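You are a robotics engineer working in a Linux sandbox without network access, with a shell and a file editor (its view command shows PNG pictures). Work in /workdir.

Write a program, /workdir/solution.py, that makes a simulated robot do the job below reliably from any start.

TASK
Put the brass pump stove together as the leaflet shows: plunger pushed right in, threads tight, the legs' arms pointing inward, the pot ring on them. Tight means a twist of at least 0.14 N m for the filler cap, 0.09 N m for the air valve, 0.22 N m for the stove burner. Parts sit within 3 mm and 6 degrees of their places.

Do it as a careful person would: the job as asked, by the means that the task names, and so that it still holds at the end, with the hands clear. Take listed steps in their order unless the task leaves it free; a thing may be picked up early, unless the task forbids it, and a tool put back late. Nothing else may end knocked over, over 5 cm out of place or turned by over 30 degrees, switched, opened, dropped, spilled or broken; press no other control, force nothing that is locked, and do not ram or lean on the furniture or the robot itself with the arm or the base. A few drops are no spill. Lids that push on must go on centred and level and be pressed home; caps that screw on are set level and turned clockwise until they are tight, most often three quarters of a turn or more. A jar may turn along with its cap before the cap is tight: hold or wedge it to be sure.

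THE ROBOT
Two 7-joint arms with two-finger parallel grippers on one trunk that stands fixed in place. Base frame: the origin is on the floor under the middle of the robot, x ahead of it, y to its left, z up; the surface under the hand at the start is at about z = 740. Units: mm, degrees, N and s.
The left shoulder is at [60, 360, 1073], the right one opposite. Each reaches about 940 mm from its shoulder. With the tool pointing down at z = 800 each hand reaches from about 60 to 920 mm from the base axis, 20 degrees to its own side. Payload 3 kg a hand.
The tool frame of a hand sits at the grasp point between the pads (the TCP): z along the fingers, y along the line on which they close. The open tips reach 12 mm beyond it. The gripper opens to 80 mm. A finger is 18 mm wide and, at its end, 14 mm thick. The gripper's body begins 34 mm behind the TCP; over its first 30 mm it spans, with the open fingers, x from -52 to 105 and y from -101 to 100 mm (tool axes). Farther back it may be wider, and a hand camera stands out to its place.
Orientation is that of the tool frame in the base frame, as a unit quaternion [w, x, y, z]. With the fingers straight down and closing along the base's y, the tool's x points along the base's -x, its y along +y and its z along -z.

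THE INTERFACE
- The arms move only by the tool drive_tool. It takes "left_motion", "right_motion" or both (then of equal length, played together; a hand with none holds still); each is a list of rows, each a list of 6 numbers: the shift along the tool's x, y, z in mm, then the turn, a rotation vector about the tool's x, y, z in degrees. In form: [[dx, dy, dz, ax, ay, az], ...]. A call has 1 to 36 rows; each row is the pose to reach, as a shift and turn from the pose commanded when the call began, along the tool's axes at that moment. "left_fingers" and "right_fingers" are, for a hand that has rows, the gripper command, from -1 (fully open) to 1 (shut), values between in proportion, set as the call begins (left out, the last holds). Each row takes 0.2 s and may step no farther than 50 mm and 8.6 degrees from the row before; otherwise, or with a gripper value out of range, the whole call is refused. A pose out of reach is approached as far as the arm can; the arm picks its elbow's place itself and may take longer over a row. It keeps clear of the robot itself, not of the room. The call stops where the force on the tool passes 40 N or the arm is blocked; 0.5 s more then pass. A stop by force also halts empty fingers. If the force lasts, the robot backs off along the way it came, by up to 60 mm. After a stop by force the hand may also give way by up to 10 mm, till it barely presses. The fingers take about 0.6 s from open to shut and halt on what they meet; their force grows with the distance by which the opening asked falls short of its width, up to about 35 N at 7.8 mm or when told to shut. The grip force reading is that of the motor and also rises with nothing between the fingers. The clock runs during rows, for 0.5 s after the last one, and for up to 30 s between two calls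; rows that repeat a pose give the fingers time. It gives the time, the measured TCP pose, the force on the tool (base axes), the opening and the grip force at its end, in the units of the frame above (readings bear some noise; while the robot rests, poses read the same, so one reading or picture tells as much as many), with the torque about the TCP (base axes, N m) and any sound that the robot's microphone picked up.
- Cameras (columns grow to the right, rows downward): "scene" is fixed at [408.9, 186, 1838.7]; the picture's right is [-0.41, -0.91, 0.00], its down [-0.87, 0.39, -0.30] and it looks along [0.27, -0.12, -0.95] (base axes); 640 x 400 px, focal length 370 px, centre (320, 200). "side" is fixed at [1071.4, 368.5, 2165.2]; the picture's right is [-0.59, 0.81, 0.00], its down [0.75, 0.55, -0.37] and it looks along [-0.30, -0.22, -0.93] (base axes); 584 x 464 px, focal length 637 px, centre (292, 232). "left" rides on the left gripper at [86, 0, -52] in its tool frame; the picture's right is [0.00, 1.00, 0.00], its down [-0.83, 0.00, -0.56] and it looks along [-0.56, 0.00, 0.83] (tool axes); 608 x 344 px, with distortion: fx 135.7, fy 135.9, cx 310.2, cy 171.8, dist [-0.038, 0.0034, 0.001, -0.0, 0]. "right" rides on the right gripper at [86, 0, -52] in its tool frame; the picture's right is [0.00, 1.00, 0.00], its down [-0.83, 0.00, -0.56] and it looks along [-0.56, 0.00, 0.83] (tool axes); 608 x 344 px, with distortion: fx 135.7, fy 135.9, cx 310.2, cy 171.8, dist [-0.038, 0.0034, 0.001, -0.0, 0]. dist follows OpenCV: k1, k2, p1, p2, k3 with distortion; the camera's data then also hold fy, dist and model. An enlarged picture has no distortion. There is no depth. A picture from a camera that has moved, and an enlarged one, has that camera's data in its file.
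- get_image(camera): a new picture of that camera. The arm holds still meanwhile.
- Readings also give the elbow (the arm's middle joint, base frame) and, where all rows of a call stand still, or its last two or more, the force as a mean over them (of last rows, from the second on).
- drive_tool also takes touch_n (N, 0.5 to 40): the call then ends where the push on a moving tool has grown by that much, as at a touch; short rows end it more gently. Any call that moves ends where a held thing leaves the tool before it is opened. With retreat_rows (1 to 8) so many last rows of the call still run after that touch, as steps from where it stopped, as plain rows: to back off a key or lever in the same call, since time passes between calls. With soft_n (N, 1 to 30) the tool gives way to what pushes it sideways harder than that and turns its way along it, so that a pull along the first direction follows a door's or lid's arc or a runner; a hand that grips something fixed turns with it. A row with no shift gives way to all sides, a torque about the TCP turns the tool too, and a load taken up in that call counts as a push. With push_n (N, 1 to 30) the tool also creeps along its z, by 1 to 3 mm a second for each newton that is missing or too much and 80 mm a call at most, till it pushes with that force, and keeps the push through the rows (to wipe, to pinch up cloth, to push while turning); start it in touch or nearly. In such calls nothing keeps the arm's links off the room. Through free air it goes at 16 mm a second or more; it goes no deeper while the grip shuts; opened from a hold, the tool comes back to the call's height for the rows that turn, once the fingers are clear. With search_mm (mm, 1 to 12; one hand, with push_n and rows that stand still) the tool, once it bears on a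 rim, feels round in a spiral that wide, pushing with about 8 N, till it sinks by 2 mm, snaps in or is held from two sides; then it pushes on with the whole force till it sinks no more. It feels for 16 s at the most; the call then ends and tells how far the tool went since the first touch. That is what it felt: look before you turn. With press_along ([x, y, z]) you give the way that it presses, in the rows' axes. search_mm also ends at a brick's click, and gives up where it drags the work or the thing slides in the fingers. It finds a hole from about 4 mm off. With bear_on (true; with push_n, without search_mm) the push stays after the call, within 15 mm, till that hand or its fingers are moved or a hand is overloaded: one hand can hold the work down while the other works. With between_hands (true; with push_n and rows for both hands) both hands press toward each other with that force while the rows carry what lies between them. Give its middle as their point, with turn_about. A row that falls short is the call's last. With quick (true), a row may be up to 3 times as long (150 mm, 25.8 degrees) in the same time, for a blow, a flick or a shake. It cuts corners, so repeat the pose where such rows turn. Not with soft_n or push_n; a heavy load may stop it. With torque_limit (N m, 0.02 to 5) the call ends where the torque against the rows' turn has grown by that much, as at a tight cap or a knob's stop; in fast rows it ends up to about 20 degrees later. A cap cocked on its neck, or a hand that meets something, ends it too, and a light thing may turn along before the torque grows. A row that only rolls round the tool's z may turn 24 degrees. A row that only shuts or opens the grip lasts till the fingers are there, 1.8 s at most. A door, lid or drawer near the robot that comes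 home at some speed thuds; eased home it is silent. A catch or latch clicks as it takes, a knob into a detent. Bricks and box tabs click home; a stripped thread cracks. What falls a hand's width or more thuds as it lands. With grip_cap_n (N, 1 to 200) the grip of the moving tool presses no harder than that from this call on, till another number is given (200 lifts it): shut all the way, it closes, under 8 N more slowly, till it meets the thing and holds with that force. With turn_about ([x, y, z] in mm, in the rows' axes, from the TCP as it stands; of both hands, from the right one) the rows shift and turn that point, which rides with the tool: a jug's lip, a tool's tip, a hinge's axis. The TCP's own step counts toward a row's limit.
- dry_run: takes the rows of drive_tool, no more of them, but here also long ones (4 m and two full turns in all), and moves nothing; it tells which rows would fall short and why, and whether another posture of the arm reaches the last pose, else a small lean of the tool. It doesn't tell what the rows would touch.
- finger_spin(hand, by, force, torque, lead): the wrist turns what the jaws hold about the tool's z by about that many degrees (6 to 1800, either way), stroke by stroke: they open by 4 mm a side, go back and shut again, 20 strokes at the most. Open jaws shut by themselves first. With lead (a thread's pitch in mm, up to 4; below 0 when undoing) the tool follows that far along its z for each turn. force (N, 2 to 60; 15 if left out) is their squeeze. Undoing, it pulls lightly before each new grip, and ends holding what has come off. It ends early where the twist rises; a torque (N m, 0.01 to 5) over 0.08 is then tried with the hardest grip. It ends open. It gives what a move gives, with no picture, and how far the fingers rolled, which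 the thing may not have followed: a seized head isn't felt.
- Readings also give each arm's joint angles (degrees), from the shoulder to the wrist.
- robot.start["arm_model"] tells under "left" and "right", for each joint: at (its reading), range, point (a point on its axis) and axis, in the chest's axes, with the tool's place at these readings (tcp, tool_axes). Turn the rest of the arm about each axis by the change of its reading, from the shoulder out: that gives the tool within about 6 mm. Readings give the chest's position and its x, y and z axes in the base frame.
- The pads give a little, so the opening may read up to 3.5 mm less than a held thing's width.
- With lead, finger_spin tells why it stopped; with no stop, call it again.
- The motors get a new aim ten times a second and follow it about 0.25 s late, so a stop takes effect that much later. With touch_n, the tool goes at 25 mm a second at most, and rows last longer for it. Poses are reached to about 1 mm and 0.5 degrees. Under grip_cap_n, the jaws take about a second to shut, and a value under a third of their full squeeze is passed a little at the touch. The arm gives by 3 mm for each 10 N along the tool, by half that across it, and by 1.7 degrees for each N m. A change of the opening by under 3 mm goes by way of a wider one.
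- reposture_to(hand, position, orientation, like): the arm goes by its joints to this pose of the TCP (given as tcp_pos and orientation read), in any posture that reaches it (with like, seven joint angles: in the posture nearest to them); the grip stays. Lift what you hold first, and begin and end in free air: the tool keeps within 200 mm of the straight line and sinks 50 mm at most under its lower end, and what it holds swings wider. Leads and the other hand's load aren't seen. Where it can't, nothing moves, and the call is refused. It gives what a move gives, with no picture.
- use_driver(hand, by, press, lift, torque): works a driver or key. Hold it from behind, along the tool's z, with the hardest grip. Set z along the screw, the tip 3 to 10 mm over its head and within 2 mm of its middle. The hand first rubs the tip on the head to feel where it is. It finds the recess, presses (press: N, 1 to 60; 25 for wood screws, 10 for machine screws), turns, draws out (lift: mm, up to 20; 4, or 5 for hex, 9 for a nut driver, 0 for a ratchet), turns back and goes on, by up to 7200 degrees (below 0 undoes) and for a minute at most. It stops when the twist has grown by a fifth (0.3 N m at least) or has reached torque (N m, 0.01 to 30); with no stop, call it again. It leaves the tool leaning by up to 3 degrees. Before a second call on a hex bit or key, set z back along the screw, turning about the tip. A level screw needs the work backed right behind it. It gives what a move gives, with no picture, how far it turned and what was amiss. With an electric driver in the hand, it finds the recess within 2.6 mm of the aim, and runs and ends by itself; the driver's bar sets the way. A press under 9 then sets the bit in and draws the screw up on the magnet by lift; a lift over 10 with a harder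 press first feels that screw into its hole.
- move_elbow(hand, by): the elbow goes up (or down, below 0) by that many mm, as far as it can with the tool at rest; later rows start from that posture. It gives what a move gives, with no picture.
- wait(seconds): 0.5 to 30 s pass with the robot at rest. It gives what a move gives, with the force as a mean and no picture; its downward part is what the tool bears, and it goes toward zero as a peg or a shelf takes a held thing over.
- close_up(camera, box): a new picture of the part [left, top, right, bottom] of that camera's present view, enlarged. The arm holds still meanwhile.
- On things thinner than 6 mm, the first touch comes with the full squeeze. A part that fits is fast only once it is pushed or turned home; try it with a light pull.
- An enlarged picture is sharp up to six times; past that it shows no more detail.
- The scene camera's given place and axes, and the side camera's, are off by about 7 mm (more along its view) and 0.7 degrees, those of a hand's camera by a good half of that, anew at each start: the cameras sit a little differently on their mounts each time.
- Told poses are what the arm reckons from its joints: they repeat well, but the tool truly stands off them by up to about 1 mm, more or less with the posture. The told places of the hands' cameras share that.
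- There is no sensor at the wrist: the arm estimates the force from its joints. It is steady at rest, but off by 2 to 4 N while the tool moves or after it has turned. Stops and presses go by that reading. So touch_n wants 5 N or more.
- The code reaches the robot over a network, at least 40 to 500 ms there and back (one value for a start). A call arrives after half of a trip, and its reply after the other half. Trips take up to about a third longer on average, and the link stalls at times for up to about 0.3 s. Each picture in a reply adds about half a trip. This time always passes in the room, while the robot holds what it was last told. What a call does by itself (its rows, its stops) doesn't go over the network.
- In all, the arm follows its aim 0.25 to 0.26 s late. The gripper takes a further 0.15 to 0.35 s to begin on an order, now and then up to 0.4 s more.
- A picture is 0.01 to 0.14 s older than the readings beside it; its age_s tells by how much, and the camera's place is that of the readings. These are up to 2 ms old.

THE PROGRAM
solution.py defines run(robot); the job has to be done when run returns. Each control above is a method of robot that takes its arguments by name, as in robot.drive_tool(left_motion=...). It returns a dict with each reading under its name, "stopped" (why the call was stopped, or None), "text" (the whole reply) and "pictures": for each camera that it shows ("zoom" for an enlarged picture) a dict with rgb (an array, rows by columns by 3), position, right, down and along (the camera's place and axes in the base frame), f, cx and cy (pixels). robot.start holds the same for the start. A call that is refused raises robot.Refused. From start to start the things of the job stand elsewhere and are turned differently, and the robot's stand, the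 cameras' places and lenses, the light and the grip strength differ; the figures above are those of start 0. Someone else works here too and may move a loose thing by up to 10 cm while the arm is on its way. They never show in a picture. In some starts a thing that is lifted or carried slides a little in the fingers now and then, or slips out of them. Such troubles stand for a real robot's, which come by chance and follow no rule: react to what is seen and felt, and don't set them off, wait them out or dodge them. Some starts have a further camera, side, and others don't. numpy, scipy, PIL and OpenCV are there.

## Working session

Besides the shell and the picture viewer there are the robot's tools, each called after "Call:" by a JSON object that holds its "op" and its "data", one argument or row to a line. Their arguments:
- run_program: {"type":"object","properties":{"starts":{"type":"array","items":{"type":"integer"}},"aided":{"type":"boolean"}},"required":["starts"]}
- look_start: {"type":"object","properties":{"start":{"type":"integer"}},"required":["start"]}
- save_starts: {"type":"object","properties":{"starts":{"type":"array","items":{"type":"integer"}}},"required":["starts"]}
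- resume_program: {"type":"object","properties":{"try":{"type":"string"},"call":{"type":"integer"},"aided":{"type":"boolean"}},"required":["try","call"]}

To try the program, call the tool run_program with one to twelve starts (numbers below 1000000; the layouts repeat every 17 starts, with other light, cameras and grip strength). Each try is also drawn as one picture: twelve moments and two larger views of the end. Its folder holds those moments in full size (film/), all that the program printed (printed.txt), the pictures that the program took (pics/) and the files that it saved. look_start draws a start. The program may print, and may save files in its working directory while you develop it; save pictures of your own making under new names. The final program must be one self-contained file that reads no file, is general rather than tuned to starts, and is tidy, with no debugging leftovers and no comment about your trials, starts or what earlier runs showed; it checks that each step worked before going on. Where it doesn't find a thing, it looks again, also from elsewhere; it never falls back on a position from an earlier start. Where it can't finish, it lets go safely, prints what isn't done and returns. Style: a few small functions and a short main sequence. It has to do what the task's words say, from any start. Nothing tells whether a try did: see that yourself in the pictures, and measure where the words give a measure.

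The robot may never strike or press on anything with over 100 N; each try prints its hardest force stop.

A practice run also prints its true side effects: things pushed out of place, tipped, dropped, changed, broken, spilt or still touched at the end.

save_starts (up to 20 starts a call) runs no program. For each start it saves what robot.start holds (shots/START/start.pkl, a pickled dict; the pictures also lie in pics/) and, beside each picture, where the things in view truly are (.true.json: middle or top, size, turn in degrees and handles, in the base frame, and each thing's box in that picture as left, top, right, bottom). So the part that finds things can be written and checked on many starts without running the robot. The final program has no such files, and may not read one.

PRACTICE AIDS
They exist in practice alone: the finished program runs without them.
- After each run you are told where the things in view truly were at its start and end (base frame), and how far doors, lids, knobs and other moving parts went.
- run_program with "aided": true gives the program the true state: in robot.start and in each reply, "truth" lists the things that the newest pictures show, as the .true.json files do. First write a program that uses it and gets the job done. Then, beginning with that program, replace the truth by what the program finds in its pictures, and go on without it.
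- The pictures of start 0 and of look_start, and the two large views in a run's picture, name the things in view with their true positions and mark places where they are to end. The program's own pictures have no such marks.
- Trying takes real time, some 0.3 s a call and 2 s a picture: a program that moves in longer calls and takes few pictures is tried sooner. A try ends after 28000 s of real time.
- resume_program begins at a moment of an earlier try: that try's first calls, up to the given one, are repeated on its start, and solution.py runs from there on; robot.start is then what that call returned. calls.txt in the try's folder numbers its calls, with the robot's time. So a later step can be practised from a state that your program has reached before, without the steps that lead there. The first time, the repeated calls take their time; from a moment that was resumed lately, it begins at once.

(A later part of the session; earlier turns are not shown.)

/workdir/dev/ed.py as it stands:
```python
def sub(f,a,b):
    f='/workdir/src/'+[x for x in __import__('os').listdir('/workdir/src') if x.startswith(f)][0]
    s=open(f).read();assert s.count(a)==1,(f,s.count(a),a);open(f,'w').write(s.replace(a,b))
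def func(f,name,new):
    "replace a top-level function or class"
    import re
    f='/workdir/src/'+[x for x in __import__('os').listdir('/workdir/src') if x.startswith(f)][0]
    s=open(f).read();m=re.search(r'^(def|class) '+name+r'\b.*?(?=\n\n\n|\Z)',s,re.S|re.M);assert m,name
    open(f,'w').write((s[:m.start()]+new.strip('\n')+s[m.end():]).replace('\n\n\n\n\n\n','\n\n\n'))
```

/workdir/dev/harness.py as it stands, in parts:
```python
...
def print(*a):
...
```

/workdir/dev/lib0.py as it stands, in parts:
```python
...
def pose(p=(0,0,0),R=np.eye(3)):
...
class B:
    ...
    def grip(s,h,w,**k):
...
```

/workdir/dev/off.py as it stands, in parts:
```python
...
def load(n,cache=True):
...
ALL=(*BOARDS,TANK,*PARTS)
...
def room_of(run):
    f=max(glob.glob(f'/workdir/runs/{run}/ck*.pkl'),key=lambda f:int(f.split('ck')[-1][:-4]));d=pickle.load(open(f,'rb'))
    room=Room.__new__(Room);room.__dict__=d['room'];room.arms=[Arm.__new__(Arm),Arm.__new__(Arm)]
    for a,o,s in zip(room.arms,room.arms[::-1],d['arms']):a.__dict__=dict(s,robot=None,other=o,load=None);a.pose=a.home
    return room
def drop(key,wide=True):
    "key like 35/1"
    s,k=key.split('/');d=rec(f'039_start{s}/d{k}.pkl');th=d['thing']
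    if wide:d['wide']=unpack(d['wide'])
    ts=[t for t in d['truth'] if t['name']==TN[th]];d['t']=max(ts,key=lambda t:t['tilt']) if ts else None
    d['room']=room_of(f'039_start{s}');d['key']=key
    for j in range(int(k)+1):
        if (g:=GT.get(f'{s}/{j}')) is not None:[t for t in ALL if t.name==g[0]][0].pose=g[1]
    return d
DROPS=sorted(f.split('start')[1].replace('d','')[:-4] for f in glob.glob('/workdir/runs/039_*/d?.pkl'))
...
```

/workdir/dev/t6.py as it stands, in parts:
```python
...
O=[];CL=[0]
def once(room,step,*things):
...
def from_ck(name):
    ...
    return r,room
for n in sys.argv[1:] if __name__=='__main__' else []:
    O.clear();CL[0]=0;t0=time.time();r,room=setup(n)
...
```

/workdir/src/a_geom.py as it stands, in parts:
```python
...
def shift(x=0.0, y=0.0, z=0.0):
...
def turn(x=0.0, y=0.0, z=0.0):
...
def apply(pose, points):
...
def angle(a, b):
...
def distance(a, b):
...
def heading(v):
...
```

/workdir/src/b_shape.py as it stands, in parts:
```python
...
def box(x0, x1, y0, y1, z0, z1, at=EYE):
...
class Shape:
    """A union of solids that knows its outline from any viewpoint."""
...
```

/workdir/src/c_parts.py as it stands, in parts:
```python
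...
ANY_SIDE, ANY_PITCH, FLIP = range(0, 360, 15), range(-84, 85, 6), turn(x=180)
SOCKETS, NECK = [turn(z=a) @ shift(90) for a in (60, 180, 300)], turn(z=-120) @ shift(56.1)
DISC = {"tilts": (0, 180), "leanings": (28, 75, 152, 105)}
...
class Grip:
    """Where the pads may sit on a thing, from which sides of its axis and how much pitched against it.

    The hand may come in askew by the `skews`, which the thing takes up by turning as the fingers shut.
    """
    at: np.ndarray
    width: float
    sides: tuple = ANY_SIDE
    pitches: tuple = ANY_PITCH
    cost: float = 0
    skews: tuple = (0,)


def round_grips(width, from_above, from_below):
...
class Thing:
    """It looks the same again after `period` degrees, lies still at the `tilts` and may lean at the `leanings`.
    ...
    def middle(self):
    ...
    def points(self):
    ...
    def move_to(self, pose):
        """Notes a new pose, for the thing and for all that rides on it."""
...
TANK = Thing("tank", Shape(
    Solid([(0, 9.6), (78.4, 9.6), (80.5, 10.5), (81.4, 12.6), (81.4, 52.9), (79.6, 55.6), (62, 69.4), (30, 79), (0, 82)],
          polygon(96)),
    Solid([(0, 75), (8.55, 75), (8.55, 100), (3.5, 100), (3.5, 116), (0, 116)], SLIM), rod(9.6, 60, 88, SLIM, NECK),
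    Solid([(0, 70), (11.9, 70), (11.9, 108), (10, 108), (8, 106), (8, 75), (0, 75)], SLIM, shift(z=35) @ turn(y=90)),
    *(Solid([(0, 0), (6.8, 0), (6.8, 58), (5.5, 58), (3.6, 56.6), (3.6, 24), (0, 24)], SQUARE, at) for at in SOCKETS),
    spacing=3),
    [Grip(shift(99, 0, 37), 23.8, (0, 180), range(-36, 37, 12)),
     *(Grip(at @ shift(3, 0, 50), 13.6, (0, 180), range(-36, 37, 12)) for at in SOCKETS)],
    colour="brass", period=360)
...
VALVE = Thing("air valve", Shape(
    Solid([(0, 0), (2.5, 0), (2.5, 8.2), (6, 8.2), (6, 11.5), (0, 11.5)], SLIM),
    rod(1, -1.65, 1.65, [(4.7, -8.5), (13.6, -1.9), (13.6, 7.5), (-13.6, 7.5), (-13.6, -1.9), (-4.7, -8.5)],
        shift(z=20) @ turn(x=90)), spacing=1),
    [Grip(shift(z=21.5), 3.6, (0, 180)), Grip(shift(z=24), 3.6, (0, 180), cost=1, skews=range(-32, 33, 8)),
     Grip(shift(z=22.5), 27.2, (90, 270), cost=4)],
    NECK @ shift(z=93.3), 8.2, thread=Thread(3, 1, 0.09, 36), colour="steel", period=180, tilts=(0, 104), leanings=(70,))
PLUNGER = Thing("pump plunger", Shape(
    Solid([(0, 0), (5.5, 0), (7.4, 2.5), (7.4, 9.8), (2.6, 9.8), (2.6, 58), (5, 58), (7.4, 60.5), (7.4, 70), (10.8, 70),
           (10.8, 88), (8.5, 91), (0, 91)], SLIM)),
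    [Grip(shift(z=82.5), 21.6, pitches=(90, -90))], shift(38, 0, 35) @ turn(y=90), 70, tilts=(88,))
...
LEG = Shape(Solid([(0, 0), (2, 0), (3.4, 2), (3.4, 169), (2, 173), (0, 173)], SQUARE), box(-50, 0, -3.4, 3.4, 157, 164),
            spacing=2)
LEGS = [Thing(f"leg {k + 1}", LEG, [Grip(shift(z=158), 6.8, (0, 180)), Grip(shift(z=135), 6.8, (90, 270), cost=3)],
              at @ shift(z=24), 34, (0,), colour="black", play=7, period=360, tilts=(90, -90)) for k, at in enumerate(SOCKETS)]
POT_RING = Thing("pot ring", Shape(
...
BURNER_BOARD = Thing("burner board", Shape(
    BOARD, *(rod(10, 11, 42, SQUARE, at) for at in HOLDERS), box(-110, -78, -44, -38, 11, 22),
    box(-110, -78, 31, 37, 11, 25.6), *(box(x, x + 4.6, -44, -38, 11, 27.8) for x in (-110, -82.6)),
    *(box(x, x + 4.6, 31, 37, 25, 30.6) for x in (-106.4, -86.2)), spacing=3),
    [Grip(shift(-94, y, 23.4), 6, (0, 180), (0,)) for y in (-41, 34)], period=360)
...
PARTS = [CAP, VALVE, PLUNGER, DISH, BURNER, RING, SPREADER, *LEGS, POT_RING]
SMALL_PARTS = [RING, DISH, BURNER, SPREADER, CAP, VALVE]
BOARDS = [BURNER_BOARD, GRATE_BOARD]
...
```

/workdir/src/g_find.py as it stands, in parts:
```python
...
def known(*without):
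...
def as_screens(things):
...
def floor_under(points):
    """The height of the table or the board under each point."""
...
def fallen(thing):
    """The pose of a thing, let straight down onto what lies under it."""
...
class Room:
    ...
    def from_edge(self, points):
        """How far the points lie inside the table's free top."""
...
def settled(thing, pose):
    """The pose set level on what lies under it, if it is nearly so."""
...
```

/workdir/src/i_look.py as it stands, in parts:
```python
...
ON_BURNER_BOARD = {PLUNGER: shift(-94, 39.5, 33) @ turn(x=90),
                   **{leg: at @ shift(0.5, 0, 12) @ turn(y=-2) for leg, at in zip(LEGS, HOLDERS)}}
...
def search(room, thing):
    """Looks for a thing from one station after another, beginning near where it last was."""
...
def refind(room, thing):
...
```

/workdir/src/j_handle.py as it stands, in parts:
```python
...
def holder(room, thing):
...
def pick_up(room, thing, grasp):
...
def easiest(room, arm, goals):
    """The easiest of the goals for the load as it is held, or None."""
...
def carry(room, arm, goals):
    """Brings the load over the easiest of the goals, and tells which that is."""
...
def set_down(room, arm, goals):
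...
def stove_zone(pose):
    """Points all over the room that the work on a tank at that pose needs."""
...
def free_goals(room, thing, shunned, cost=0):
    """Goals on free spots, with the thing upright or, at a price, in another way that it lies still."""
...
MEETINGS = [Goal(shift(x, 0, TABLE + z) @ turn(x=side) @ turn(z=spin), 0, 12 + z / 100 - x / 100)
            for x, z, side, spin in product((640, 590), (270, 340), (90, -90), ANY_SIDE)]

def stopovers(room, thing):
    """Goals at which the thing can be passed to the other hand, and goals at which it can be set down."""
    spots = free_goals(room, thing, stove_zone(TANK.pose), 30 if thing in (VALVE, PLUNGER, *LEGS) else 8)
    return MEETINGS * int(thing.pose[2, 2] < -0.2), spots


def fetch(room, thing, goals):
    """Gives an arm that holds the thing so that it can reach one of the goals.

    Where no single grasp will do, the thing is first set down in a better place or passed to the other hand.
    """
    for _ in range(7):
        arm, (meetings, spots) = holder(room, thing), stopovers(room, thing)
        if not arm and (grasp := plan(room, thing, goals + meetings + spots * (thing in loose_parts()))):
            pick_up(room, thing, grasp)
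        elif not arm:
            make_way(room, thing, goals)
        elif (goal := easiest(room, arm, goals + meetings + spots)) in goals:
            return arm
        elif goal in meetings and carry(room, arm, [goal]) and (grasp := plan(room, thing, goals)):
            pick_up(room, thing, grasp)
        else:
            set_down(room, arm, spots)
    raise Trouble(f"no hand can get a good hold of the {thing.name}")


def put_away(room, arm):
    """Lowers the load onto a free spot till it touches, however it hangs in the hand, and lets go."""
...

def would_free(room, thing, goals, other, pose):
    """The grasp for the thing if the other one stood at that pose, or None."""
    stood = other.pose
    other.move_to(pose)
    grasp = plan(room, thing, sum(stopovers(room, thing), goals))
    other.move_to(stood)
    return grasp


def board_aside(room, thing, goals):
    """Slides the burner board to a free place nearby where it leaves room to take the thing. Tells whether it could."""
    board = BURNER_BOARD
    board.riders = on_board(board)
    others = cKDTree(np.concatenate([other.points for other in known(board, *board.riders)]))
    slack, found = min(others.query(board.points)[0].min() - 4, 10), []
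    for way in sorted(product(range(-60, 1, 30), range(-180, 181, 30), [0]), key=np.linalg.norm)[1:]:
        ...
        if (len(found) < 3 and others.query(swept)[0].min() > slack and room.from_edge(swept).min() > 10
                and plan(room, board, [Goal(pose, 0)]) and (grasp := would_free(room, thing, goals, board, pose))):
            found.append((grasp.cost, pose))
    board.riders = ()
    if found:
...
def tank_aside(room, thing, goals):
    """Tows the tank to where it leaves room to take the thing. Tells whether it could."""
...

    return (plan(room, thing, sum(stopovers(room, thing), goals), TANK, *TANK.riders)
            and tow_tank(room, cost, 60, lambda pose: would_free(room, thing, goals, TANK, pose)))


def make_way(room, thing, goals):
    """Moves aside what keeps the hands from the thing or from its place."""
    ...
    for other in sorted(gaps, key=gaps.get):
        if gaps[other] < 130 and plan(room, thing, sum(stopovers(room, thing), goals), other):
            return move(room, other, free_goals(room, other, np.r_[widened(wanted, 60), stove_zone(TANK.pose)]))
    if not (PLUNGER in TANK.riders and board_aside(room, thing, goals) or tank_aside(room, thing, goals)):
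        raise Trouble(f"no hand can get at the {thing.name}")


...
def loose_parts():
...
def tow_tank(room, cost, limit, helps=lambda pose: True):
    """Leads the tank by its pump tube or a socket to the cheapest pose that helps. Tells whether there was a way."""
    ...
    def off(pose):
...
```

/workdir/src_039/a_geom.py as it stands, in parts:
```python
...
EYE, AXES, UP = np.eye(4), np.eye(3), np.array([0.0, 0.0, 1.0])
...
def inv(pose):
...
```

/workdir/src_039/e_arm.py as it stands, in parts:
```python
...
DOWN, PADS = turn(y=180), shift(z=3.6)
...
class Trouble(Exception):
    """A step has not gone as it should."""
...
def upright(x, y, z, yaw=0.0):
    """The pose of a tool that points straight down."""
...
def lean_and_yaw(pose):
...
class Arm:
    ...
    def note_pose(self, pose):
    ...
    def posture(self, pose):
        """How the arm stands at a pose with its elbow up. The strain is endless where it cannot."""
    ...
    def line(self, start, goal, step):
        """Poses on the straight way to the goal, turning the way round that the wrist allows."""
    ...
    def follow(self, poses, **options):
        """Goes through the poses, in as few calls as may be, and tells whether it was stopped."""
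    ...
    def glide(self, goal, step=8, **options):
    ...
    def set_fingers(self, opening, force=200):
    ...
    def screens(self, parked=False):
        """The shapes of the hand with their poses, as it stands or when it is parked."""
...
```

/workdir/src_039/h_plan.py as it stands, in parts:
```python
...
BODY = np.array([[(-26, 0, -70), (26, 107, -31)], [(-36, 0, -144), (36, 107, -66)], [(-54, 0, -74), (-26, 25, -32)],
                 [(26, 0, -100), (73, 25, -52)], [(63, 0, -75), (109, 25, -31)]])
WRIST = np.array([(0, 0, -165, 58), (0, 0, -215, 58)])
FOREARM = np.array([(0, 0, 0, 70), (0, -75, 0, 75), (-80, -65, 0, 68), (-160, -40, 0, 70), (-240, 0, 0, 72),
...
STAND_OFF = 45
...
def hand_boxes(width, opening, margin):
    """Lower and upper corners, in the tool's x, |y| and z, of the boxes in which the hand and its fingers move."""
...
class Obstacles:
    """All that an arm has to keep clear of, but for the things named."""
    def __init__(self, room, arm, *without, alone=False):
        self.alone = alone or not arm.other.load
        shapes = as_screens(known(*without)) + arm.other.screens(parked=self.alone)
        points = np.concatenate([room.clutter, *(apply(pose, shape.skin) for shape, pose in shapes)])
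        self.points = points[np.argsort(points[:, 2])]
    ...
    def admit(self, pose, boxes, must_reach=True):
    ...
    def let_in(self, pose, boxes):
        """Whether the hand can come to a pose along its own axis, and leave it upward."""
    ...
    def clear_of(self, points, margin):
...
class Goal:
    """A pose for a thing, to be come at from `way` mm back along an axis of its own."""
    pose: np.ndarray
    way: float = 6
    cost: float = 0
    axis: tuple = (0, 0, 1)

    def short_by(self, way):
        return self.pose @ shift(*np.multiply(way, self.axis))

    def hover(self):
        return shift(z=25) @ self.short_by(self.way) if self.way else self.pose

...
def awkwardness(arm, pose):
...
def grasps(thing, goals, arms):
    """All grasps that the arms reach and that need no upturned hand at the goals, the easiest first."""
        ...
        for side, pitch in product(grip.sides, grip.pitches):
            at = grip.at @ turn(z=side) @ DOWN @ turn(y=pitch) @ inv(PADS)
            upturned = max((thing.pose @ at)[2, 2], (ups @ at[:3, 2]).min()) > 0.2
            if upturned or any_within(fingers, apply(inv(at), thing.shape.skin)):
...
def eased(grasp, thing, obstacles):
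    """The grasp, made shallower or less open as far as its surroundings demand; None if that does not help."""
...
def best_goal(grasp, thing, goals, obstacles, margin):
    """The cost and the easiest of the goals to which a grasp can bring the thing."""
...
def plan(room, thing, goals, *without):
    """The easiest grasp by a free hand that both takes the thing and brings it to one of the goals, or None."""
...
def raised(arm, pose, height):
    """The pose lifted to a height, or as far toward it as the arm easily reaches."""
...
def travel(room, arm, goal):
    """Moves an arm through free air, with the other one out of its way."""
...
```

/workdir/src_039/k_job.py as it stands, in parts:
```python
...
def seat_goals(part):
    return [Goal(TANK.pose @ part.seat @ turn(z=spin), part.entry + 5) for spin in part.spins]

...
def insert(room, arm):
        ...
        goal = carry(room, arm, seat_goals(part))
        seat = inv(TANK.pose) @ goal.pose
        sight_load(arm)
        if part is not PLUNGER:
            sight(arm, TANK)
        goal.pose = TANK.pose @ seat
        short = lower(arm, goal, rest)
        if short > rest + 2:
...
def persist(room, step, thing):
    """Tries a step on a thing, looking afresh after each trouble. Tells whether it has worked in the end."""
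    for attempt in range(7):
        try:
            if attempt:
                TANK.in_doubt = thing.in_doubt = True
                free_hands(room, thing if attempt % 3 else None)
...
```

View /workdir/v/a.png

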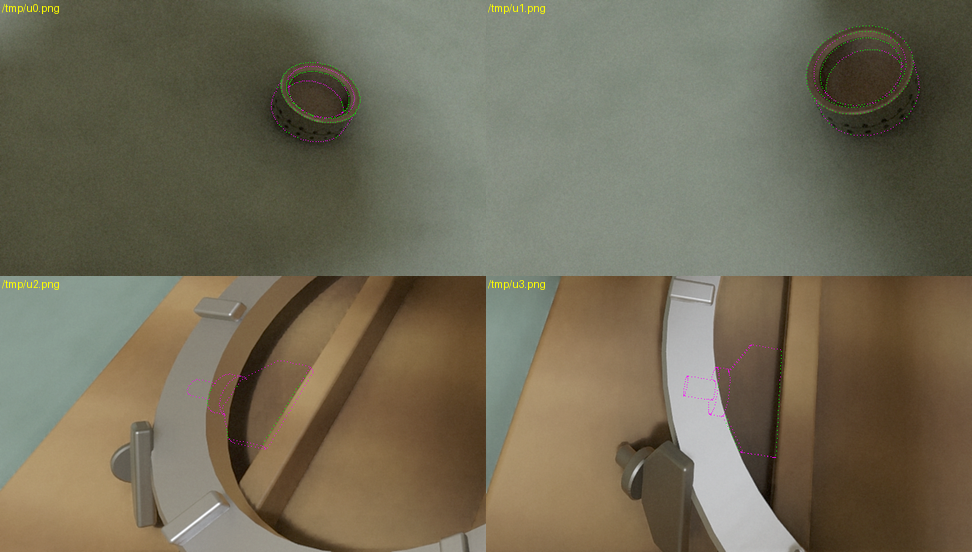

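```bash
cd /workdir/dev; export OMP_NUM_THREADS=1; cat > u12.py <<'EOF'
# offline planner on the dropped poses: u12.py PARITY DIGITS|keys
import sys;ARGS=sys.argv[1:]
from t6 import *
def state(key):
    d=drop(key,False);th=d['thing'];G=th.pose;run='039_start'+key.split('/')[0]
    if G is None:return None,None
    ck=max(int(f.split('ck')[-1][:-4]) for f in glob.glob(f'/workdir/runs/{run}/ck*.pkl'));tank=TANK.pose
    r,room=from_ck(f'{run}:{ck}');th.pose=settled(th,G);TANK.pose=tank
    if th.points[:,2].min()<738:th.pose=fallen(th)
    for a in room.arms:a.pose=a.home
    TANK.riders=tuple(PARTS[:PARTS.index(th)])
    for p in TANK.riders:p.pose=TANK.pose@p.seat
    for t in ALL:t.misses=()
    return room,th
if __name__=='__main__':
  keys=[k for k in DROPS if k[-1] in ARGS[1]] if '/' not in ARGS[1] else ARGS[1:]
  for key in keys[int(ARGS[0])::2] if ARGS[0]!='a' else keys:
    room,th=state(key)
    if not room:continue
    O.clear();t0=time.time();tilt=angle(th.pose[:3,2],UP)
    once(room,fit_part,th)
    print(key[-1],key,'%d'%tilt,'cpu%d'%(time.time()-t0),' '.join(O).replace(' >','>').replace('> ',' ').replace('TROUBLE no hand can get at the','NOGRASP')[:170],flush=True)
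EOF
(timeout 570 python u12.py 0 012345678 & timeout 570 python u12.py 1 012345678; wait) 2>&1 | sort | awk 'NF>5'
```

```text
0 35/0 0 cpu29 tank:R^11 cap:L^12>^12
0 37/0 132 cpu6 cap:L^6!>^58 cap:R^89>
0 40/0 0 cpu28 burn:L>(704,476,45) cap:R^23>^23
0 49/0 132 cpu18 tank:R cap:L^12>^58 TROUBLE the filler cap cannot be brought anywhere as it is held
0 50/0 180 cpu15 cap:L^5>^90 cap:R^89>
1 35/1 102 cpu1 NOGRASP air valve
1 37/1 101 cpu3 NOGRASP air valve
1 38/1 104 cpu0 NOGRASP air valve
1 40/1 60 cpu14 tank:R^11 valv:L^14>^71
1 44/1 103 cpu1 NOGRASP air valve
1 47/1 103 cpu2 NOGRASP air valve
1 49/1 69 cpu6 NOGRASP air valve
1 50/1 101 cpu3 NOGRASP air valve
2 35/2 180 cpu9 dish:L>^89 dish:R^89>
2 44/2 169 cpu8 dish:L^17!>^90 dish:R^69>^23
3 38/3 180 cpu5 ring:R^11>^78 ring:L^89>
4 37/4 118 cpu8 burn:R^13>^89 burn:L^82>^30
4 38/4 73 cpu28 NOGRASP burner
5 35/5 180 cpu16 NOGRASP flame spreader
5 38/5 180 cpu9 spre:R>^90 spre:L^89>
5 50/5 0 cpu8 spre:R^18!>^17(624,-468,180) spre:R>
6 37/6 97 cpu8 tank:L plun:R^7 TROUBLE the pump plunger cannot be brought anywhere as it is held
6 50/6 96 cpu6 burn:R>(672,-484,0) plun:R^6>
7 35/7 75 cpu38 tank:L 1:R^75 TROUBLE the leg 1 cannot be brought anywhere as it is held
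7 38/7 91 cpu4 NOGRASP leg 1
7 47/7 85 cpu6 NOGRASP leg 1
7 50/7 90 cpu8 NOGRASP leg 1
8 35/8 23 cpu45 NOGRASP pot ring
```

```bash
cd /workdir/dev; export OMP_NUM_THREADS=1; python - <<'EOF'
from ed import *
sub('c','''    The hand may come in askew by the `skews`, which the thing takes up by turning as the fingers shut.
''','''    The hand may come in askew by the `skews`, which the thing takes up by turning as the fingers shut.
    It stays `back` mm short, to pinch with its tips what lies flat.
''')
sub('c','''    skews: tuple = (0,)
''','''    skews: tuple = (0,)
    back: float = 0
''')
sub('c','''     Grip(shift(z=22.5), 27.2, (90, 270), cost=4)],''','''     Grip(shift(z=22.5), 27.2, (90, 270), cost=4), Grip(shift(z=22.5), 27.2, (90, 270), SIDEWAYS, back=3)],''')
sub('c','''SOCKETS, NECK =''','''SIDEWAYS = [sign * pitch for sign in (1, -1) for pitch in range(72, 109, 3)]
SOCKETS, NECK =''')
sub('c','''LEGS = [Thing(f"leg {k + 1}", LEG, [Grip(shift(z=158), 6.8, (0, 180)), Grip(shift(z=135), 6.8, (90, 270), cost=3)],
              at @ shift(z=24), 34, (0,), colour="black", play=7, period=360, tilts=(90, -90)) for k, at in enumerate(SOCKETS)]''',
'''LEG_GRIPS = [Grip(shift(z=158), 6.8, (0, 180)), Grip(shift(z=135), 6.8, (90, 270), cost=3),
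             *(Grip(shift(z=z), 6.8, range(0, 360, 90), SIDEWAYS, back=3) for z in (90, 65, 40))]
LEGS = [Thing(f"leg {k + 1}", LEG, LEG_GRIPS, at @ shift(z=24), 34, (0,), colour="black", play=7, period=360,
              tilts=(90, -90)) for k, at in enumerate(SOCKETS)]''')
sub('h','turn(y=pitch) @ inv(PADS)\n','turn(y=pitch) @ shift(z=-grip.back) @ inv(PADS)\n')
func('j','stopovers','''def stopovers(room, thing):
    """Goals at which the thing can be passed to the other hand, and goals at which it can be set down."""
    spots = free_goals(room, thing, stove_zone(TANK.pose), 30 if thing in (VALVE, PLUNGER, *LEGS) else 8)
    return MEETINGS * int(thing.pose[2, 2] < (0.7 if thing in LEGS else -0.3)), spots
''')
sub('j','''    for _ in range(7):
        arm, (meetings, spots) = holder(room, thing), stopovers(room, thing)
        if not arm and (grasp := plan(room, thing, goals + meetings + spots * (thing in loose_parts()))):''','''    for attempt in range(7):
        if not (arm := holder(room, thing)) or not attempt:
            meetings, spots = stopovers(room, thing)
        if not arm and (grasp := plan(room, thing, goals + meetings + spots * (thing in loose_parts()))):''')
sub('j','(grasp := plan(room, thing, goals)):','(grasp := plan(room, thing, goals + spots)):')
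EOF
(timeout 570 python u12.py 0 0167 & timeout 570 python u12.py 1 0167; wait) 2>&1 | sort | awk 'NF>4'
```

```text
0 35/0 0 cpu27 tank:R^11 cap:L^12>^12
0 37/0 132 cpu5 cap:L^6!>^58 cap:R^89>
0 38/0 0 cpu5 cap:L^23>^23
0 40/0 0 cpu42 burn:L>(704,476,45) cap:R^23>^23
0 44/0 0 cpu4 cap:L^5!>^6
0 47/0 0 cpu2 cap:L>
0 49/0 132 cpu33 tank:R cap:L^12>^58 TROUBLE the filler cap cannot be brought anywhere as it is held
0 50/0 180 cpu16 cap:L^5>^90 cap:R^89>
1 35/1 102 cpu8 tank:R^11 valv:L^6>^96
1 37/1 101 cpu2 valv:L^8>^93
1 38/1 104 cpu0 NOGRASP air valve
1 40/1 60 cpu16 tank:R^11 valv:L^14>^71
1 44/1 103 cpu58 NOGRASP air valve
1 47/1 103 cpu56 NOGRASP air valve
1 49/1 69 cpu6 NOGRASP air valve
1 50/1 101 cpu112 tank:R^11 valv:R! TROUBLE the air valve cannot be brought anywhere as it is held
6 35/6 73 cpu0 plun:R^16>
6 37/6 97 cpu7 tank:L plun:R^7 TROUBLE the pump plunger cannot be brought anywhere as it is held
6 38/6 90 cpu0 plun:R>
6 40/6 74 cpu0 plun:R^15>
6 50/6 96 cpu7 burn:R>(672,-484,0) plun:R^6>
7 35/7 75 cpu9 1:R^8>^6 TROUBLE the leg 1 cannot be brought anywhere as it is held
7 37/7 2 cpu0 1:R^13>^11
7 38/7 91 cpu10 NOGRASP leg 1
7 40/7 0 cpu0 1:R^6>^5
7 47/7 85 cpu45 tank:L 1:R^31!>^5 TROUBLE the leg 1 cannot be brought anywhere as it is held
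7 49/7 72 cpu3 1:R^12>^60
7 50/7 90 cpu3 1:R^6>^5 1:L^89>^5
```

```bash
cd /workdir/dev; export OMP_NUM_THREADS=1; cat > u13.py <<'EOF'
from u12 import *
for key in ARGS:
    room,th=state(key);goals=seat_goals(th);M,S=MEETINGS,stopovers(room,th)[1]
    print(key,th.middle.round(),'axis',th.pose[:3,2],'x',th.pose[:3,0],'tank',TANK.pose[:2,3].round(),round(heading(TANK.pose[:3,0])))
    for wo in ((),(TANK,*TANK.riders),tuple(known(th,*BOARDS))):
        G=grasps(th,goals+M+S,room.arms);now={a:Obstacles(room,a,th,*wo) for a in room.arms};lat={a:Obstacles(room,a,th,alone=True) for a in room.arms}
        E=[e for g in G if (e:=eased(g,th,now[g.arm]))]
        print('  wo',len(wo),len(G),len(E),*['%s l%d c%.0f s%.0f m%.0f p%.0f;'%(e.arm.side[0],angle((th.pose@e.at)[:3,2],-UP),e.cost,*(best_goal(e,th,X,lat[e.arm],3)[0] for X in(goals,M,S[::7]))) for e in E[::max(1,len(E)//5)]][:6])
        if E:break
EOF
(python u13.py 44/1 47/1 49/1 38/1 & python u13.py 50/1 38/7 37/6 37/1; wait)
```

```text
50/1 [575.  22. 744.] axis [-0.17 -0.97 -0.19] x [ 0.98 -0.17 -0.01] tank [654. -41.] -80
  wo 0 353 0
  wo 2 353 6 l l2 c22 sinf m9 p43; r l2 c22 s5 m9 pinf; r l0 c23 s6 m9 pinf; l l0 c23 sinf m9 p43; r l3 c28 sinf m9 pinf; l l3 c29 sinf m10 p44;
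38/7 [744. -41. 743.] axis [-0.83 -0.56 -0.02] x [ 0.53 -0.76 -0.37] tank [694.  38.] -90
  wo 0 62 0
  wo 8 62 0
  wo 11 62 0
37/6 [657. -91. 756.] axis [ 0.06  0.99 -0.13] x [-1.    0.06 -0.  ] tank [665.  36.] -73
  wo 0 7 0
  wo 3 7 2 r l7 c17 sinf m12 pinf; l l7 c17 sinf m12 p47;
37/1 [578. 192. 745.] axis [ 0.13  0.97 -0.2 ] x [-0.99  0.13 -0.02] tank [665.  36.] -73
  wo 0 322 14 l l11 c27 sinf m9 p48; l l8 c24 s6 m9 p46; l l5 c24 s8 m9 p45; l l1 c24 sinf m9 p43; l l3 c26 sinf m9 p43; l l6 c28 sinf m10 p42;
44/1 [672. 126. 745.] axis [ 0.96  0.14 -0.24] x [-0.14  0.99 -0.01] tank [712. -11.] -101
  wo 0 91 0
  wo 2 91 8 l l7 c26 sinf m9 p45; l l4 c24 sinf m9 p44; l l1 c24 sinf m9 p44; l l1 c25 sinf m9 p43; l l4 c27 sinf m10 p43; r l4 c29 sinf m10 pinf;
47/1 [630.  33. 745.] axis [ 0.12 -0.96 -0.23] x [0.99 0.12 0.01] tank [687. -42.] -116
  wo 0 205 0
  wo 2 205 13 l l10 c24 sinf m9 p46; r l10 c25 s5 m9 pinf; l l4 c22 sinf m9 p45; l l1 c23 sinf m9 p45; r l1 c23 sinf m9 p44; r l4 c25 sinf m10 p44;
49/1 [638. 327. 748.] axis [0.68 0.65 0.35] x [ 0.45 -0.74  0.5 ] tank [680.  22.] -119
  wo 0 310 0
  wo 2 310 0
  wo 11 310 0
38/1 [932. 251. 747.] axis [-0.54 -0.81 -0.25] x [ 0.83 -0.56  0.01] tank [694.  38.] -90
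  wo 0 0 0
  wo 2 0 0
  wo 11 0 0
```

```bash
cd /workdir/dev; export OMP_NUM_THREADS=1; python - <<'EOF'
from ed import *
sub('c','''SIDEWAYS = [sign * pitch for sign in (1, -1) for pitch in range(72, 109, 3)]
''','''SIDEWAYS, STEEP = np.arange(60, 121, 6), range(-36, 37, 12)
''')
sub('c','''[Grip(shift(99, 0, 37), 23.8, (0, 180), range(-36, 37, 12)),
     *(Grip(at @ shift(3, 0, 50), 13.6, (0, 180), range(-36, 37, 12)) for at in SOCKETS)],''','''[Grip(shift(99, 0, 37), 23.8, (0, 180), STEEP), *(Grip(at @ shift(3, 0, 50), 13.6, (0, 180), STEEP) for at in SOCKETS)],''')
sub('c','''Grip(shift(z=22.5), 27.2, (90, 270), SIDEWAYS, back=3)],''','''
     Grip(shift(z=22.5), 27.2, (90, 270), (*SIDEWAYS, *-SIDEWAYS), back=3),
     *(Grip(shift(z=13.7) @ turn(x=face), 27.5, (0, 180), STEEP, cost=22, back=2) for face in (104, -104))],''')
sub('c','cost=4), \n','cost=4),\n')
sub('c','''*(Grip(shift(z=z), 6.8, range(0, 360, 90), SIDEWAYS, back=3) for z in (90, 65, 40))]''','''*(Grip(shift(z=z), 6.8, range(0, 360, 90), pitches, abs(z - 100) / 12, back=3)
               for z, pitches in [*product((100, 125, 75, 50), [-SIDEWAYS]), *product((75, 50), [SIDEWAYS])])]''')
func('j','fetch','''def hand_over(room, arm, meetings, goals):
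    """Passes the load to the other hand, if that one can then get it to one of the goals. Tells whether it could."""
    thing, stood, ruled_out = arm.load, arm.pose, []
    while len(ruled_out) < 20 and (meeting := easiest(room, arm, [goal for goal in meetings if goal not in ruled_out])):
        arm.note_pose(meeting.pose @ inv(arm.hold))
        grasp = plan(room, thing, goals)
        arm.note_pose(stood)
        if grasp:
            carry(room, arm, [meeting])
            pick_up(room, thing, grasp)
            return True
        ruled_out.append(meeting)
    return False


def is_stowed(part):
    """Whether a part is still in its own holder on the burner board."""
    return part in ON_BURNER_BOARD and distance(part.pose[:3, 3], (BURNER_BOARD.pose @ ON_BURNER_BOARD[part])[:3, 3]) < 10


def fetch(room, thing, goals):
    """Gives an arm that holds the thing so that it can reach one of the goals.

    Where no single grasp will do, the thing is first set down in a better place or passed to the other hand.
    """
    for attempt in range(9):
        if not (arm := holder(room, thing)) or not attempt:
            meetings, spots = stopovers(room, thing)
        if not arm and (grasp := plan(room, thing, goals + meetings + spots * (not is_stowed(thing)))):
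            pick_up(room, thing, grasp)
        elif not arm:
            make_way(room, thing, goals)
        elif (goal := easiest(room, arm, goals + meetings + spots)) in goals:
            return arm
        elif not (goal in meetings and hand_over(room, arm, meetings, goals + spots * (thing in SMALL_PARTS))):
            set_down(room, arm, spots)
    raise Trouble(f"no hand can get a good hold of the {thing.name}")
''')
sub('j','''def make_way(''','''def nudges(room, arm, thing):
    """Costs and paths of the shut fingertips that push the thing over the table toward more room."""
    skin, others = apply(thing.pose, thing.shape.skin), Obstacles(room, arm, thing)
    for yaw in ANY_SIDE:
        way, own = turn(z=yaw)[:3, 0], apply(turn(z=-yaw), skin - thing.middle)
        tips = thing.middle + np.outer(np.arange(-22, 60, 8) + own[np.abs(own[:, 1]) < 16, 0].min(), way)
        tips[:, 2], pushed = floor_under(tips).max() + 1.5, skin + 65 * way
        space = min(others.tree.query(pushed + 30 * UP)[0].min(), 3 * room.from_edge(pushed).min() - 60, 90)
        if space > 15 and all(others.clear_of(skin + length * way + 3 * UP, 1.5) for length in range(15, 66, 10)):
            for side, lean in product(range(0, 360, 90), (0, 18, -18, 35)):
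                hand = upright(0, 0, abs(lean) / 5, yaw + side) @ turn(y=lean) @ shift(z=-12)
                path = [shift(*tip) @ hand for tip in tips]
                yield awkwardness(arm, path[0]) / 3 + awkwardness(arm, path[-1]) - space / 8, path


def nudge(room, thing):
    """Pushes a thing that cannot be taken as it lies a little way off. Tells whether it could."""
    boxes, found = hand_boxes(0, 0, 1.5), [(arm, *push) for arm in room.arms for push in nudges(room, arm, thing)]
    obstacles = {arm: (Obstacles(room, arm), Obstacles(room, arm, thing)) for arm in room.arms}
    for arm, _, path in sorted(found, key=lambda push: push[1]):
        everything, others = obstacles[arm]
        if everything.let_in(path[0], boxes) and all(others.let_in(pose, boxes) for pose in path):
            arm.set_fingers(0)
            travel(room, arm, path[0] @ shift(z=-STAND_OFF))
            arm.follow(arm.line(arm.pose, path[0], 5) + path, touch_n=14)
            thing.move_to(arm.pose @ inv(path[1]) @ thing.pose)
            arm.glide(arm.pose @ shift(z=-STAND_OFF))
            refind(room, thing)
            return True
    return False


def make_way(''')
sub('j','''or tank_aside(room, thing, goals)):
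        raise''','''or tank_aside(room, thing, goals)
            or not is_stowed(thing) and nudge(room, thing)):
        raise''')
EOF
sed -i "s/^wrapf('drag_board'.*/&\nwrapf('nudge',lambda r,room,t:'nudge%s'%(t.middle[:2].round() if r else '-'))/" t6.py
(timeout 570 python u12.py a 49/0 38/1 44/1 47/1 49/1 38/4 37/6 & timeout 570 python u12.py a 50/1 35/5 35/7 38/7 47/7 49/7 50/7; wait) 2>&1 | sort | awk 'NF>4'
```

```text
    or not is_stowed(thing) and nudge(room, thing)):
    s.width=min(opening,80) or (L.get('grasp') or L['part'].grips[0]).width
  File "/workdir/dev/t6.py", line 14, in fake_fingers
  File "/workdir/dev/t6.py", line 28, in g
  File "/workdir/dev/t6.py", line 38, in once
  File "/workdir/dev/u12.py", line 21, in <module>
  File "/workdir/src/j_handle.py", line 152, in fetch
  File "/workdir/src/j_handle.py", line 260, in nudge
  File "/workdir/src/j_handle.py", line 279, in make_way
  File "/workdir/src/k_job.py", line 134, in fit_part
0 49/0 132 cpu44 tank:R cap:L^12>^49 cap:R^96 TROUBLE there is no free way for the right arm
1 38/1 104 cpu1 nudge- NOGRASP air valve
1 44/1 103 cpu14 burn:L>(688,524,45) valv:L>(624,174,180) valv:L>(637,188,-90) valv:L>(624,201,0) valv:L^8>^7(614,197,45) TROUBLE no hand can get a good hold of the air valve
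1 47/1 103 cpu49 tank:R^11 valv:R^12>^11(614,114,135) valv:L^7>^96
1 50/1 101 cpu103 tank:R^11 valv:R! TROUBLE the air valve cannot be brought anywhere as it is held
5 35/5 180 cpu14 nudge- NOGRASP flame spreader
7 35/7 75 cpu6 1:R^8>^16 1:L^95>^5
7 38/7 91 cpu9 nudge- NOGRASP leg 1
7 47/7 85 cpu60 tank:L 1:R^31!>^46 1:L^81>^12
7 49/7 72 cpu5 1:R^12>^60
7 50/7 90 cpu3 1:R^6>^16 1:L^91>^5
KeyError: "local variable ''part'' is not defined"
Traceback (most recent call last):
```

```bash
cd /workdir/dev; export OMP_NUM_THREADS=1; python - <<'EOF'
from ed import *
sub('h','''    """A pose for a thing, to be come at from `way` mm back along an axis of its own."""
    pose: np.ndarray
''','''    """A pose for a thing, in the room or on a `base`, to be come at from `way` mm back along an axis of its own."""
    at: np.ndarray
''')
sub('h','''    axis: tuple = (0, 0, 1)
''','''    axis: tuple = (0, 0, 1)
    base: Thing = None

    @property
    def pose(self):
        return self.base.pose @ self.at if self.base else self.at
''')
sub('k','Goal(TANK.pose @ part.seat @ turn(z=spin), part.entry + 5)','Goal(part.seat @ turn(z=spin), part.entry + 5, base=TANK)')
sub('k','''        seat = inv(TANK.pose) @ goal.pose
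''','')
sub('k','''        goal.pose = TANK.pose @ seat
''','')
sub('j','(0.7 if thing in LEGS else -0.3)','(0.7 if thing in (VALVE, *LEGS) else -0.2)')
func('j','hand_over','''def easy_goals(room, arm, goals):
    """The easiest few of the goals for the load as it is held, one after another."""
    rest = list(goals)
    while len(goals) - len(rest) < 30 and (goal := easiest(room, arm, rest)):
        rest.remove(goal)
        yield goal


def hand_over(room, arm, meetings, goals):
    """Passes the load to the other hand, if that one can then get it to one of the goals. Tells whether it could."""
    thing, stood = arm.load, arm.pose
    for meeting in easy_goals(room, arm, meetings):
        arm.note_pose(meeting.pose @ inv(arm.hold))
        grasp = plan(room, thing, goals)
        arm.note_pose(stood)
        if grasp:
            carry(room, arm, [meeting])
            pick_up(room, thing, grasp)
            return True
    return False


def helpful_spots(room, arm, spots, goals):
    """The easiest spot from which the load can be taken to one of the goals; failing that, all of the spots."""
    thing = arm.load
    for spot in easy_goals(room, arm, spots):
        arm.load = None
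        grasp = would_take(room, thing, goals, thing, spot.pose)
        arm.load = thing
        if grasp:
            return [spot]
    return spots
''')
sub('j','''            set_down(room, arm, spots)
    raise''','''            set_down(room, arm, helpful_spots(room, arm, spots, goals))
    raise''')
func('j','would_free','')
sub('j','''def easy_goals(''','''def would_take(room, thing, goals, other, pose):
    """The grasp for the thing if that or another thing stood at the pose, or None."""
    stood = other.pose
    other.move_to(pose)
    grasp = plan(room, thing, goals)
    other.move_to(stood)
    return grasp


def easy_goals(''')
sub('j','would_free(room, thing, goals, board, pose)','would_take(room, thing, goals, board, pose)')
sub('j','''    return (plan(room, thing, sum(stopovers(room, thing), goals), TANK, *TANK.riders)
            and tow_tank(room, cost, 60, lambda pose: would_free(room, thing, goals, TANK, pose)))''','''    return (plan(room, thing, goals, TANK, *TANK.riders)
            and tow_tank(room, cost, 60, lambda pose: would_take(room, thing, goals, TANK, pose)))''')
sub('j','plan(room, thing, sum(stopovers(room, thing), goals), other)','plan(room, thing, goals, other)')
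sub('j','''        if not arm and (grasp := plan(room, thing, goals + meetings + spots * (not is_stowed(thing)))):
            pick_up(room, thing, grasp)
        elif not arm:
            make_way(room, thing, goals)
''','''        if not arm and (grasp := plan(room, thing, goals + meetings + spots)):
            pick_up(room, thing, grasp)
        elif not arm:
            make_way(room, thing, goals + meetings + spots)
''')
sub('j','''-0.2)), spots
''','''-0.2)), spots * (not is_stowed(thing))
''')
import re
f='/workdir/src/j_handle.py';s=open(f).read()
t=re.search(r'def is_stowed.*?\n\n\n',s,re.S).group(0);s=s.replace(t,'').replace('def stopovers(',t+'def stopovers(');open(f,'w').write(s)
EOF
sed -i "s/(L.get('grasp') or L\['part'\].grips\[0\]).width/((L.get('grasp') or L['part'].grips[0]).width if 'path' not in L else 0)/" t6.py
grep -n "would_free" ../src/*.py
(timeout 570 python u12.py a 49/0 44/1 49/1 38/4 37/6 & timeout 570 python u12.py a 50/1 47/1 35/1 40/1 35/0 47/7; wait) 2>&1 | sort | awk 'NF>4'
```

```text
0 35/0 0 cpu31 tank:R^11 cap:L^12>^12
0 49/0 132 cpu72 tank:R cap:L^12>^49 cap:R^96 TROUBLE there is no free way for the right arm
1 35/1 102 cpu23 tank:R^11 valv:L>^12 valv:R^86 TROUBLE there is no free way for the left arm
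1 40/1 60 cpu19 tank:R^11 valv:L^14>^71
1 44/1 103 cpu173 burn:L>(688,524,45) valv:L valv:L^13>^90
1 47/1 103 cpu224 tank:R^11 valv:R^12>^11(614,114,135) valv:L^7>^6 valv:R^89>
1 49/1 69 cpu63 nudge[602. 390.] nudge[602. 462.] nudge[602. 390.] nudge[602. 462.] nudge[602. 390.] nudge[602. 462.] nudge[602. 390.] nudge[602. 462.] nudge[602. 390.] TROUBLE no hand c
1 50/1 101 cpu180 tank:R^11 valv:R!>^11 valv:L^89! TROUBLE there is no free way for the right arm
4 38/4 73 cpu39 nudge- NOGRASP burner
6 37/6 97 cpu41 tank:L plun:L^7!>(765,540,-90) plun:L>(765,540,-90) plun:L>(765,540,-90) plun:L>(765,540,-90) TROUBLE no hand can get a good hold of the pump plunger
7 47/7 85 cpu55 tank:L 1:R^31!>^46 1:L^81>^12
```

```bash
cd /workdir/dev; export OMP_NUM_THREADS=1; cat > u14.py <<'EOF'
from u12 import *
real=off.route
def route(room,arm,goal,step):
    try:return real(room,arm,goal,step)
    except Trouble:
        pickle.dump(([t.pose for t in ALL],[(a.pose,a.width,a.hold,a.load and ALL.index(a.load)) for a in room.arms],arm.side,goal),open('/tmp/r_%s.pkl'%key.replace('/','_'),'wb'))
        o=Obstacles(room,arm,arm.load);B=hand_boxes(arm.width,arm.width,-3)
        print(key,arm.side,arm.load and arm.load.name,'from',arm.pose[:3,3].round(),lean_and_yaw(arm.pose).round(),'to',goal[:3,3].round(),lean_and_yaw(goal).round(),'other',arm.other.pose[:3,3].round())
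        for h in (0,120):
            a,b=(raised(arm,p,min(arm.pose[2,3],goal[2,3])+h) for p in(arm.pose,goal))
            print('  ',' '.join('%d%s'%(arm.posture(p).roll+45*arm.sign,'X' if np.isinf(arm.posture(p).strain) else '' if o.admit(p,B) else 'c') for p in [a,*arm.line(a,b,20)]))
        raise
off.route=route
for key in ARGS:
    room,th=state(key);once(room,fit_part,th)
EOF
(python u14.py 49/0 35/1 & python u14.py 50/1; wait)
```

```text
49/0 right filler cap from [ 637.   16. 1054.] [ -88.  -38. -170.] to [644.  52. 874.] [-24.  -4. 101.] other [ 570.  350. 1120.]
   91c 87c 83c 79c 75c 71c 67c 63 59 55 51 47 44 40 36 33 29 26 23 20 17 14 11 8 6
   91c 88c 84c 80c 77c 73c 69c 66 62 58c 55c 51c 48c 44c 41c 38c 34c 31 28 25 22 19 16 13 10
35/1 left None from [ 640.   11. 1063.] [ 12.  -0. -90.] to [ 570.  350. 1120.] [ 0. -0. -0.] other [ 637.   31. 1055.]
   -8c -4c -1c 2c 6c 9c 12c 16c 19c 22c 25 28 30 33 36 38 41 43 46
   -11 -7 -3 0 4 7 11 14 17 21 24 27 30 32 35 38 41 43 46
50/1 right None from [ 590.  -11. 1065.] [-12.  -0.  90.] to [ 570. -350. 1120.] [ 0. -0. -0.] other [ 589.  -27. 1055.]
   5c 2c -1c -4c -8c -11c -14c -17c -20c -23c -26c -28 -31 -33 -36 -38 -41 -43 -46
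   8 4 0 -3 -6 -10 -13 -17 -20 -23 -26 -29 -32 -35 -38 -40 -43 -46
```

```bash
cd /workdir/dev; export OMP_NUM_THREADS=1; python - <<'EOF'
from ed import *
sub('h','''WRIST = np''','''HAND = Shape(*(box(x0, x1, -y1, y1, z0, z1) for (x0, _, z0), (x1, y1, z1) in BODY), spacing=9)
WRIST = np''')
sub('h','''        shapes = as_screens(known(*without)) + arm.other.screens(parked=self.alone)
''','''        (_, palm), *fingers = arm.other.screens(parked=self.alone)
        shapes = [*as_screens(known(*without)), (HAND, palm), *fingers]
''')
EOF
(timeout 570 python u12.py a 49/0 35/1 37/0 50/0 35/2 44/2 38/3 37/4 38/5 & timeout 570 python u12.py a 50/1 47/7 35/7 50/7; wait) 2>&1 | sort | awk 'NF>4'
```

```text
0 49/0 132 cpu459 tank:R cap:L^12 TROUBLE the filler cap cannot be brought anywhere as it is held
1 50/1 101 cpu236 tank:R^11 valv:R!>(633,101,-45) valv:L^7>^96
7 35/7 75 cpu5 1:R^8>^16 1:L^95>^5
7 47/7 85 cpu81 tank:L 1:R^31! TROUBLE the leg 1 cannot be brought anywhere as it is held
7 50/7 90 cpu2 1:R^6>^16 1:L^91>^5
```

```bash
cd /workdir/dev; export OMP_NUM_THREADS=1; python - <<'EOF'
from ed import *
sub('j','''def easy_goals(room, arm, goals):''','''def easy_goals(room, arm, goals, count):''')
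sub('j','len(rest) < 30','len(rest) < count')
sub('j','easy_goals(room, arm, meetings)','easy_goals(room, arm, meetings, 8)')
sub('j','easy_goals(room, arm, spots)','easy_goals(room, arm, spots, 30)')
sub('j','''        elif not (goal in meetings and hand_over(room, arm, meetings, goals + spots * (thing in SMALL_PARTS))):
            set_down(room, arm, helpful_spots(room, arm, spots, goals))
''','''        elif goal in meetings and hand_over(room, arm, meetings, goals + spots * (thing in SMALL_PARTS)):
            continue
        elif easiest(room, arm, spots):
            set_down(room, arm, helpful_spots(room, arm, spots, goals))
        else:
            put_away(room, arm)
            refind(room, thing)
''')
sub('j','(0.7 if thing in (VALVE, *LEGS) else -0.2)','(0.7 if thing in LEGS else -0.3)')
EOF
cat > u15.py <<'EOF'
from u12 import *
def hand_over(room,arm,meetings,goals):
    th=arm.load;print(key,'hold',inv(arm.hold)[:3,2:].T.round(2).tolist(),inv(arm.hold)[:3,0].round(2))
    for m in easy_goals(room,arm,meetings,2):
        arm.note_pose(m.pose@inv(arm.hold));o=Obstacles(room,arm.other,th);t0=time.time()
        G=grasps(th,goals,[arm.other]);E=[e for g in G if (e:=eased(g,th,o))]
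        print('  ',lean_and_yaw(arm.pose).round(),len(G),len(E),[(round(e.cost),round(angle(e.at[:3,2],-UP)),round(angle(e.at[:3,2],-inv(arm.hold)[:3,2]))) for e in E[:6]],round(time.time()-t0))
    raise Trouble('x')
off.hand_over=hand_over
for key in ARGS:
    room,th=state(key);once(room,fit_part,th)
EOF
(python u15.py 49/0 37/0 50/0 35/2 44/2 & python u15.py 38/3 37/4 38/5 47/7; wait)
```

```text
38/3 hold [[-0.1, -0.18, 0.98], [0.69, 1.19, 2.54]] [0.49 0.85 0.21]
   [  78.    4. -102.] 389 72 [(5, 0, 12), (7, 0, 12), (5, 0, 12), (5, 0, 12), (6, 0, 12), (10, 6, 16)] 11
   [ 78.   0. -90.] 389 74 [(7, 0, 12), (5, 0, 12), (5, 0, 12), (6, 0, 12), (10, 6, 15), (6, 6, 13)] 11
37/4 hold [[-0.0, -0.74, 0.67], [0.0, 2.68, 3.59]] [0.   0.67 0.74]
   [-60. -67.  48.] 350 14 [(9, 36, 77), (9, 30, 78), (9, 30, 77), (11, 36, 83), (10, 30, 77), (10, 36, 84)] 13
   [-54. -58.  57.] 350 14 [(9, 30, 77), (9, 30, 78), (10, 36, 84), (10, 30, 75), (11, 36, 83), (11, 36, 81)] 11
38/5 hold [[0.0, -0.0, 1.0], [-0.0, 0.0, 2.9]] [-0.87  0.5   0.  ]
   [90. -0. -0.] 386 62 [(6, 0, 0), (6, 0, 0), (6, 0, 0), (7, 6, 6), (6, 6, 6), (7, 6, 6)] 9
   [ 90.  -0. -15.] 386 66 [(6, 0, 0), (6, 0, 0), (6, 6, 6), (7, 6, 6), (6, 12, 12), (6, 0, 0)] 10
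47/7 hold [[-0.0, -0.98, -0.21], [-0.0, 9.39, 127.0]] [-0.    0.21 -0.98]
   [-12. -15.  88.] 52 0 [] 3
   [-13. -30.  87.] 31 0 [] 1
49/0 hold [[0.19, -0.72, 0.67], [-1.27, 4.74, 2.08]] [-0.17  0.65  0.74]
   [ 46. -36. -72.] 371 0 [] 14
   [ 49. -47. -65.] 371 0 [] 14
37/0 hold [[0.19, -0.72, 0.67], [-1.56, 5.81, 1.08]] [ 0.17 -0.65 -0.74]
   [-46.  36. -72.] 385 40 [(6, 0, 48), (9, 0, 48), (9, 0, 48), (11, 6, 50), (6, 6, 48), (11, 6, 50)] 10
   [-49.  47. -65.] 385 49 [(9, 0, 48), (6, 0, 48), (9, 0, 48), (11, 6, 50), (11, 6, 50), (6, 6, 48)] 9
50/0 hold [[-0.1, 0.0, 0.99], [0.38, 0.0, 2.92]] [-0.99 -0.   -0.1 ]
   [-90.   9.  -6.] 385 56 [(9, 0, 6), (6, 0, 6), (9, 0, 6), (9, 6, 10), (6, 6, 8), (9, 6, 7)] 10
   [-88.   9. -21.] 385 54 [(9, 0, 6), (6, 0, 6), (9, 0, 6), (9, 6, 10), (6, 6, 8), (9, 6, 7)] 13
35/2 hold [[0.0, 0.0, 1.0], [0.0, 0.0, -0.6]] [-0.26 -0.97  0.  ]
   [-90.  -0.   0.] 383 132 [(9, 0, 0), (6, 0, 0), (5, 0, 0), (5, 0, 0), (5, 0, 0), (5, 6, 6)] 10
   [-90.  -0.  15.] 383 132 [(9, 0, 0), (6, 0, 0), (5, 0, 0), (5, 0, 0), (5, 6, 6), (9, 6, 6)] 12
44/2 hold [[0.2, -0.35, 0.91], [-1.65, 2.85, -4.4]] [-0.46  0.79  0.41]
   [ 88. -38. -10.] 420 25 [(8, 18, 39), (6, 18, 36), (6, 24, 41), (8, 24, 44), (5, 24, 38), (7, 30, 42)] 15
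   [-66.   8. 100.] 383 86 [(6, 0, 24), (9, 0, 24), (5, 0, 24), (5, 0, 24), (5, 0, 24), (6, 6, 27)] 11
```

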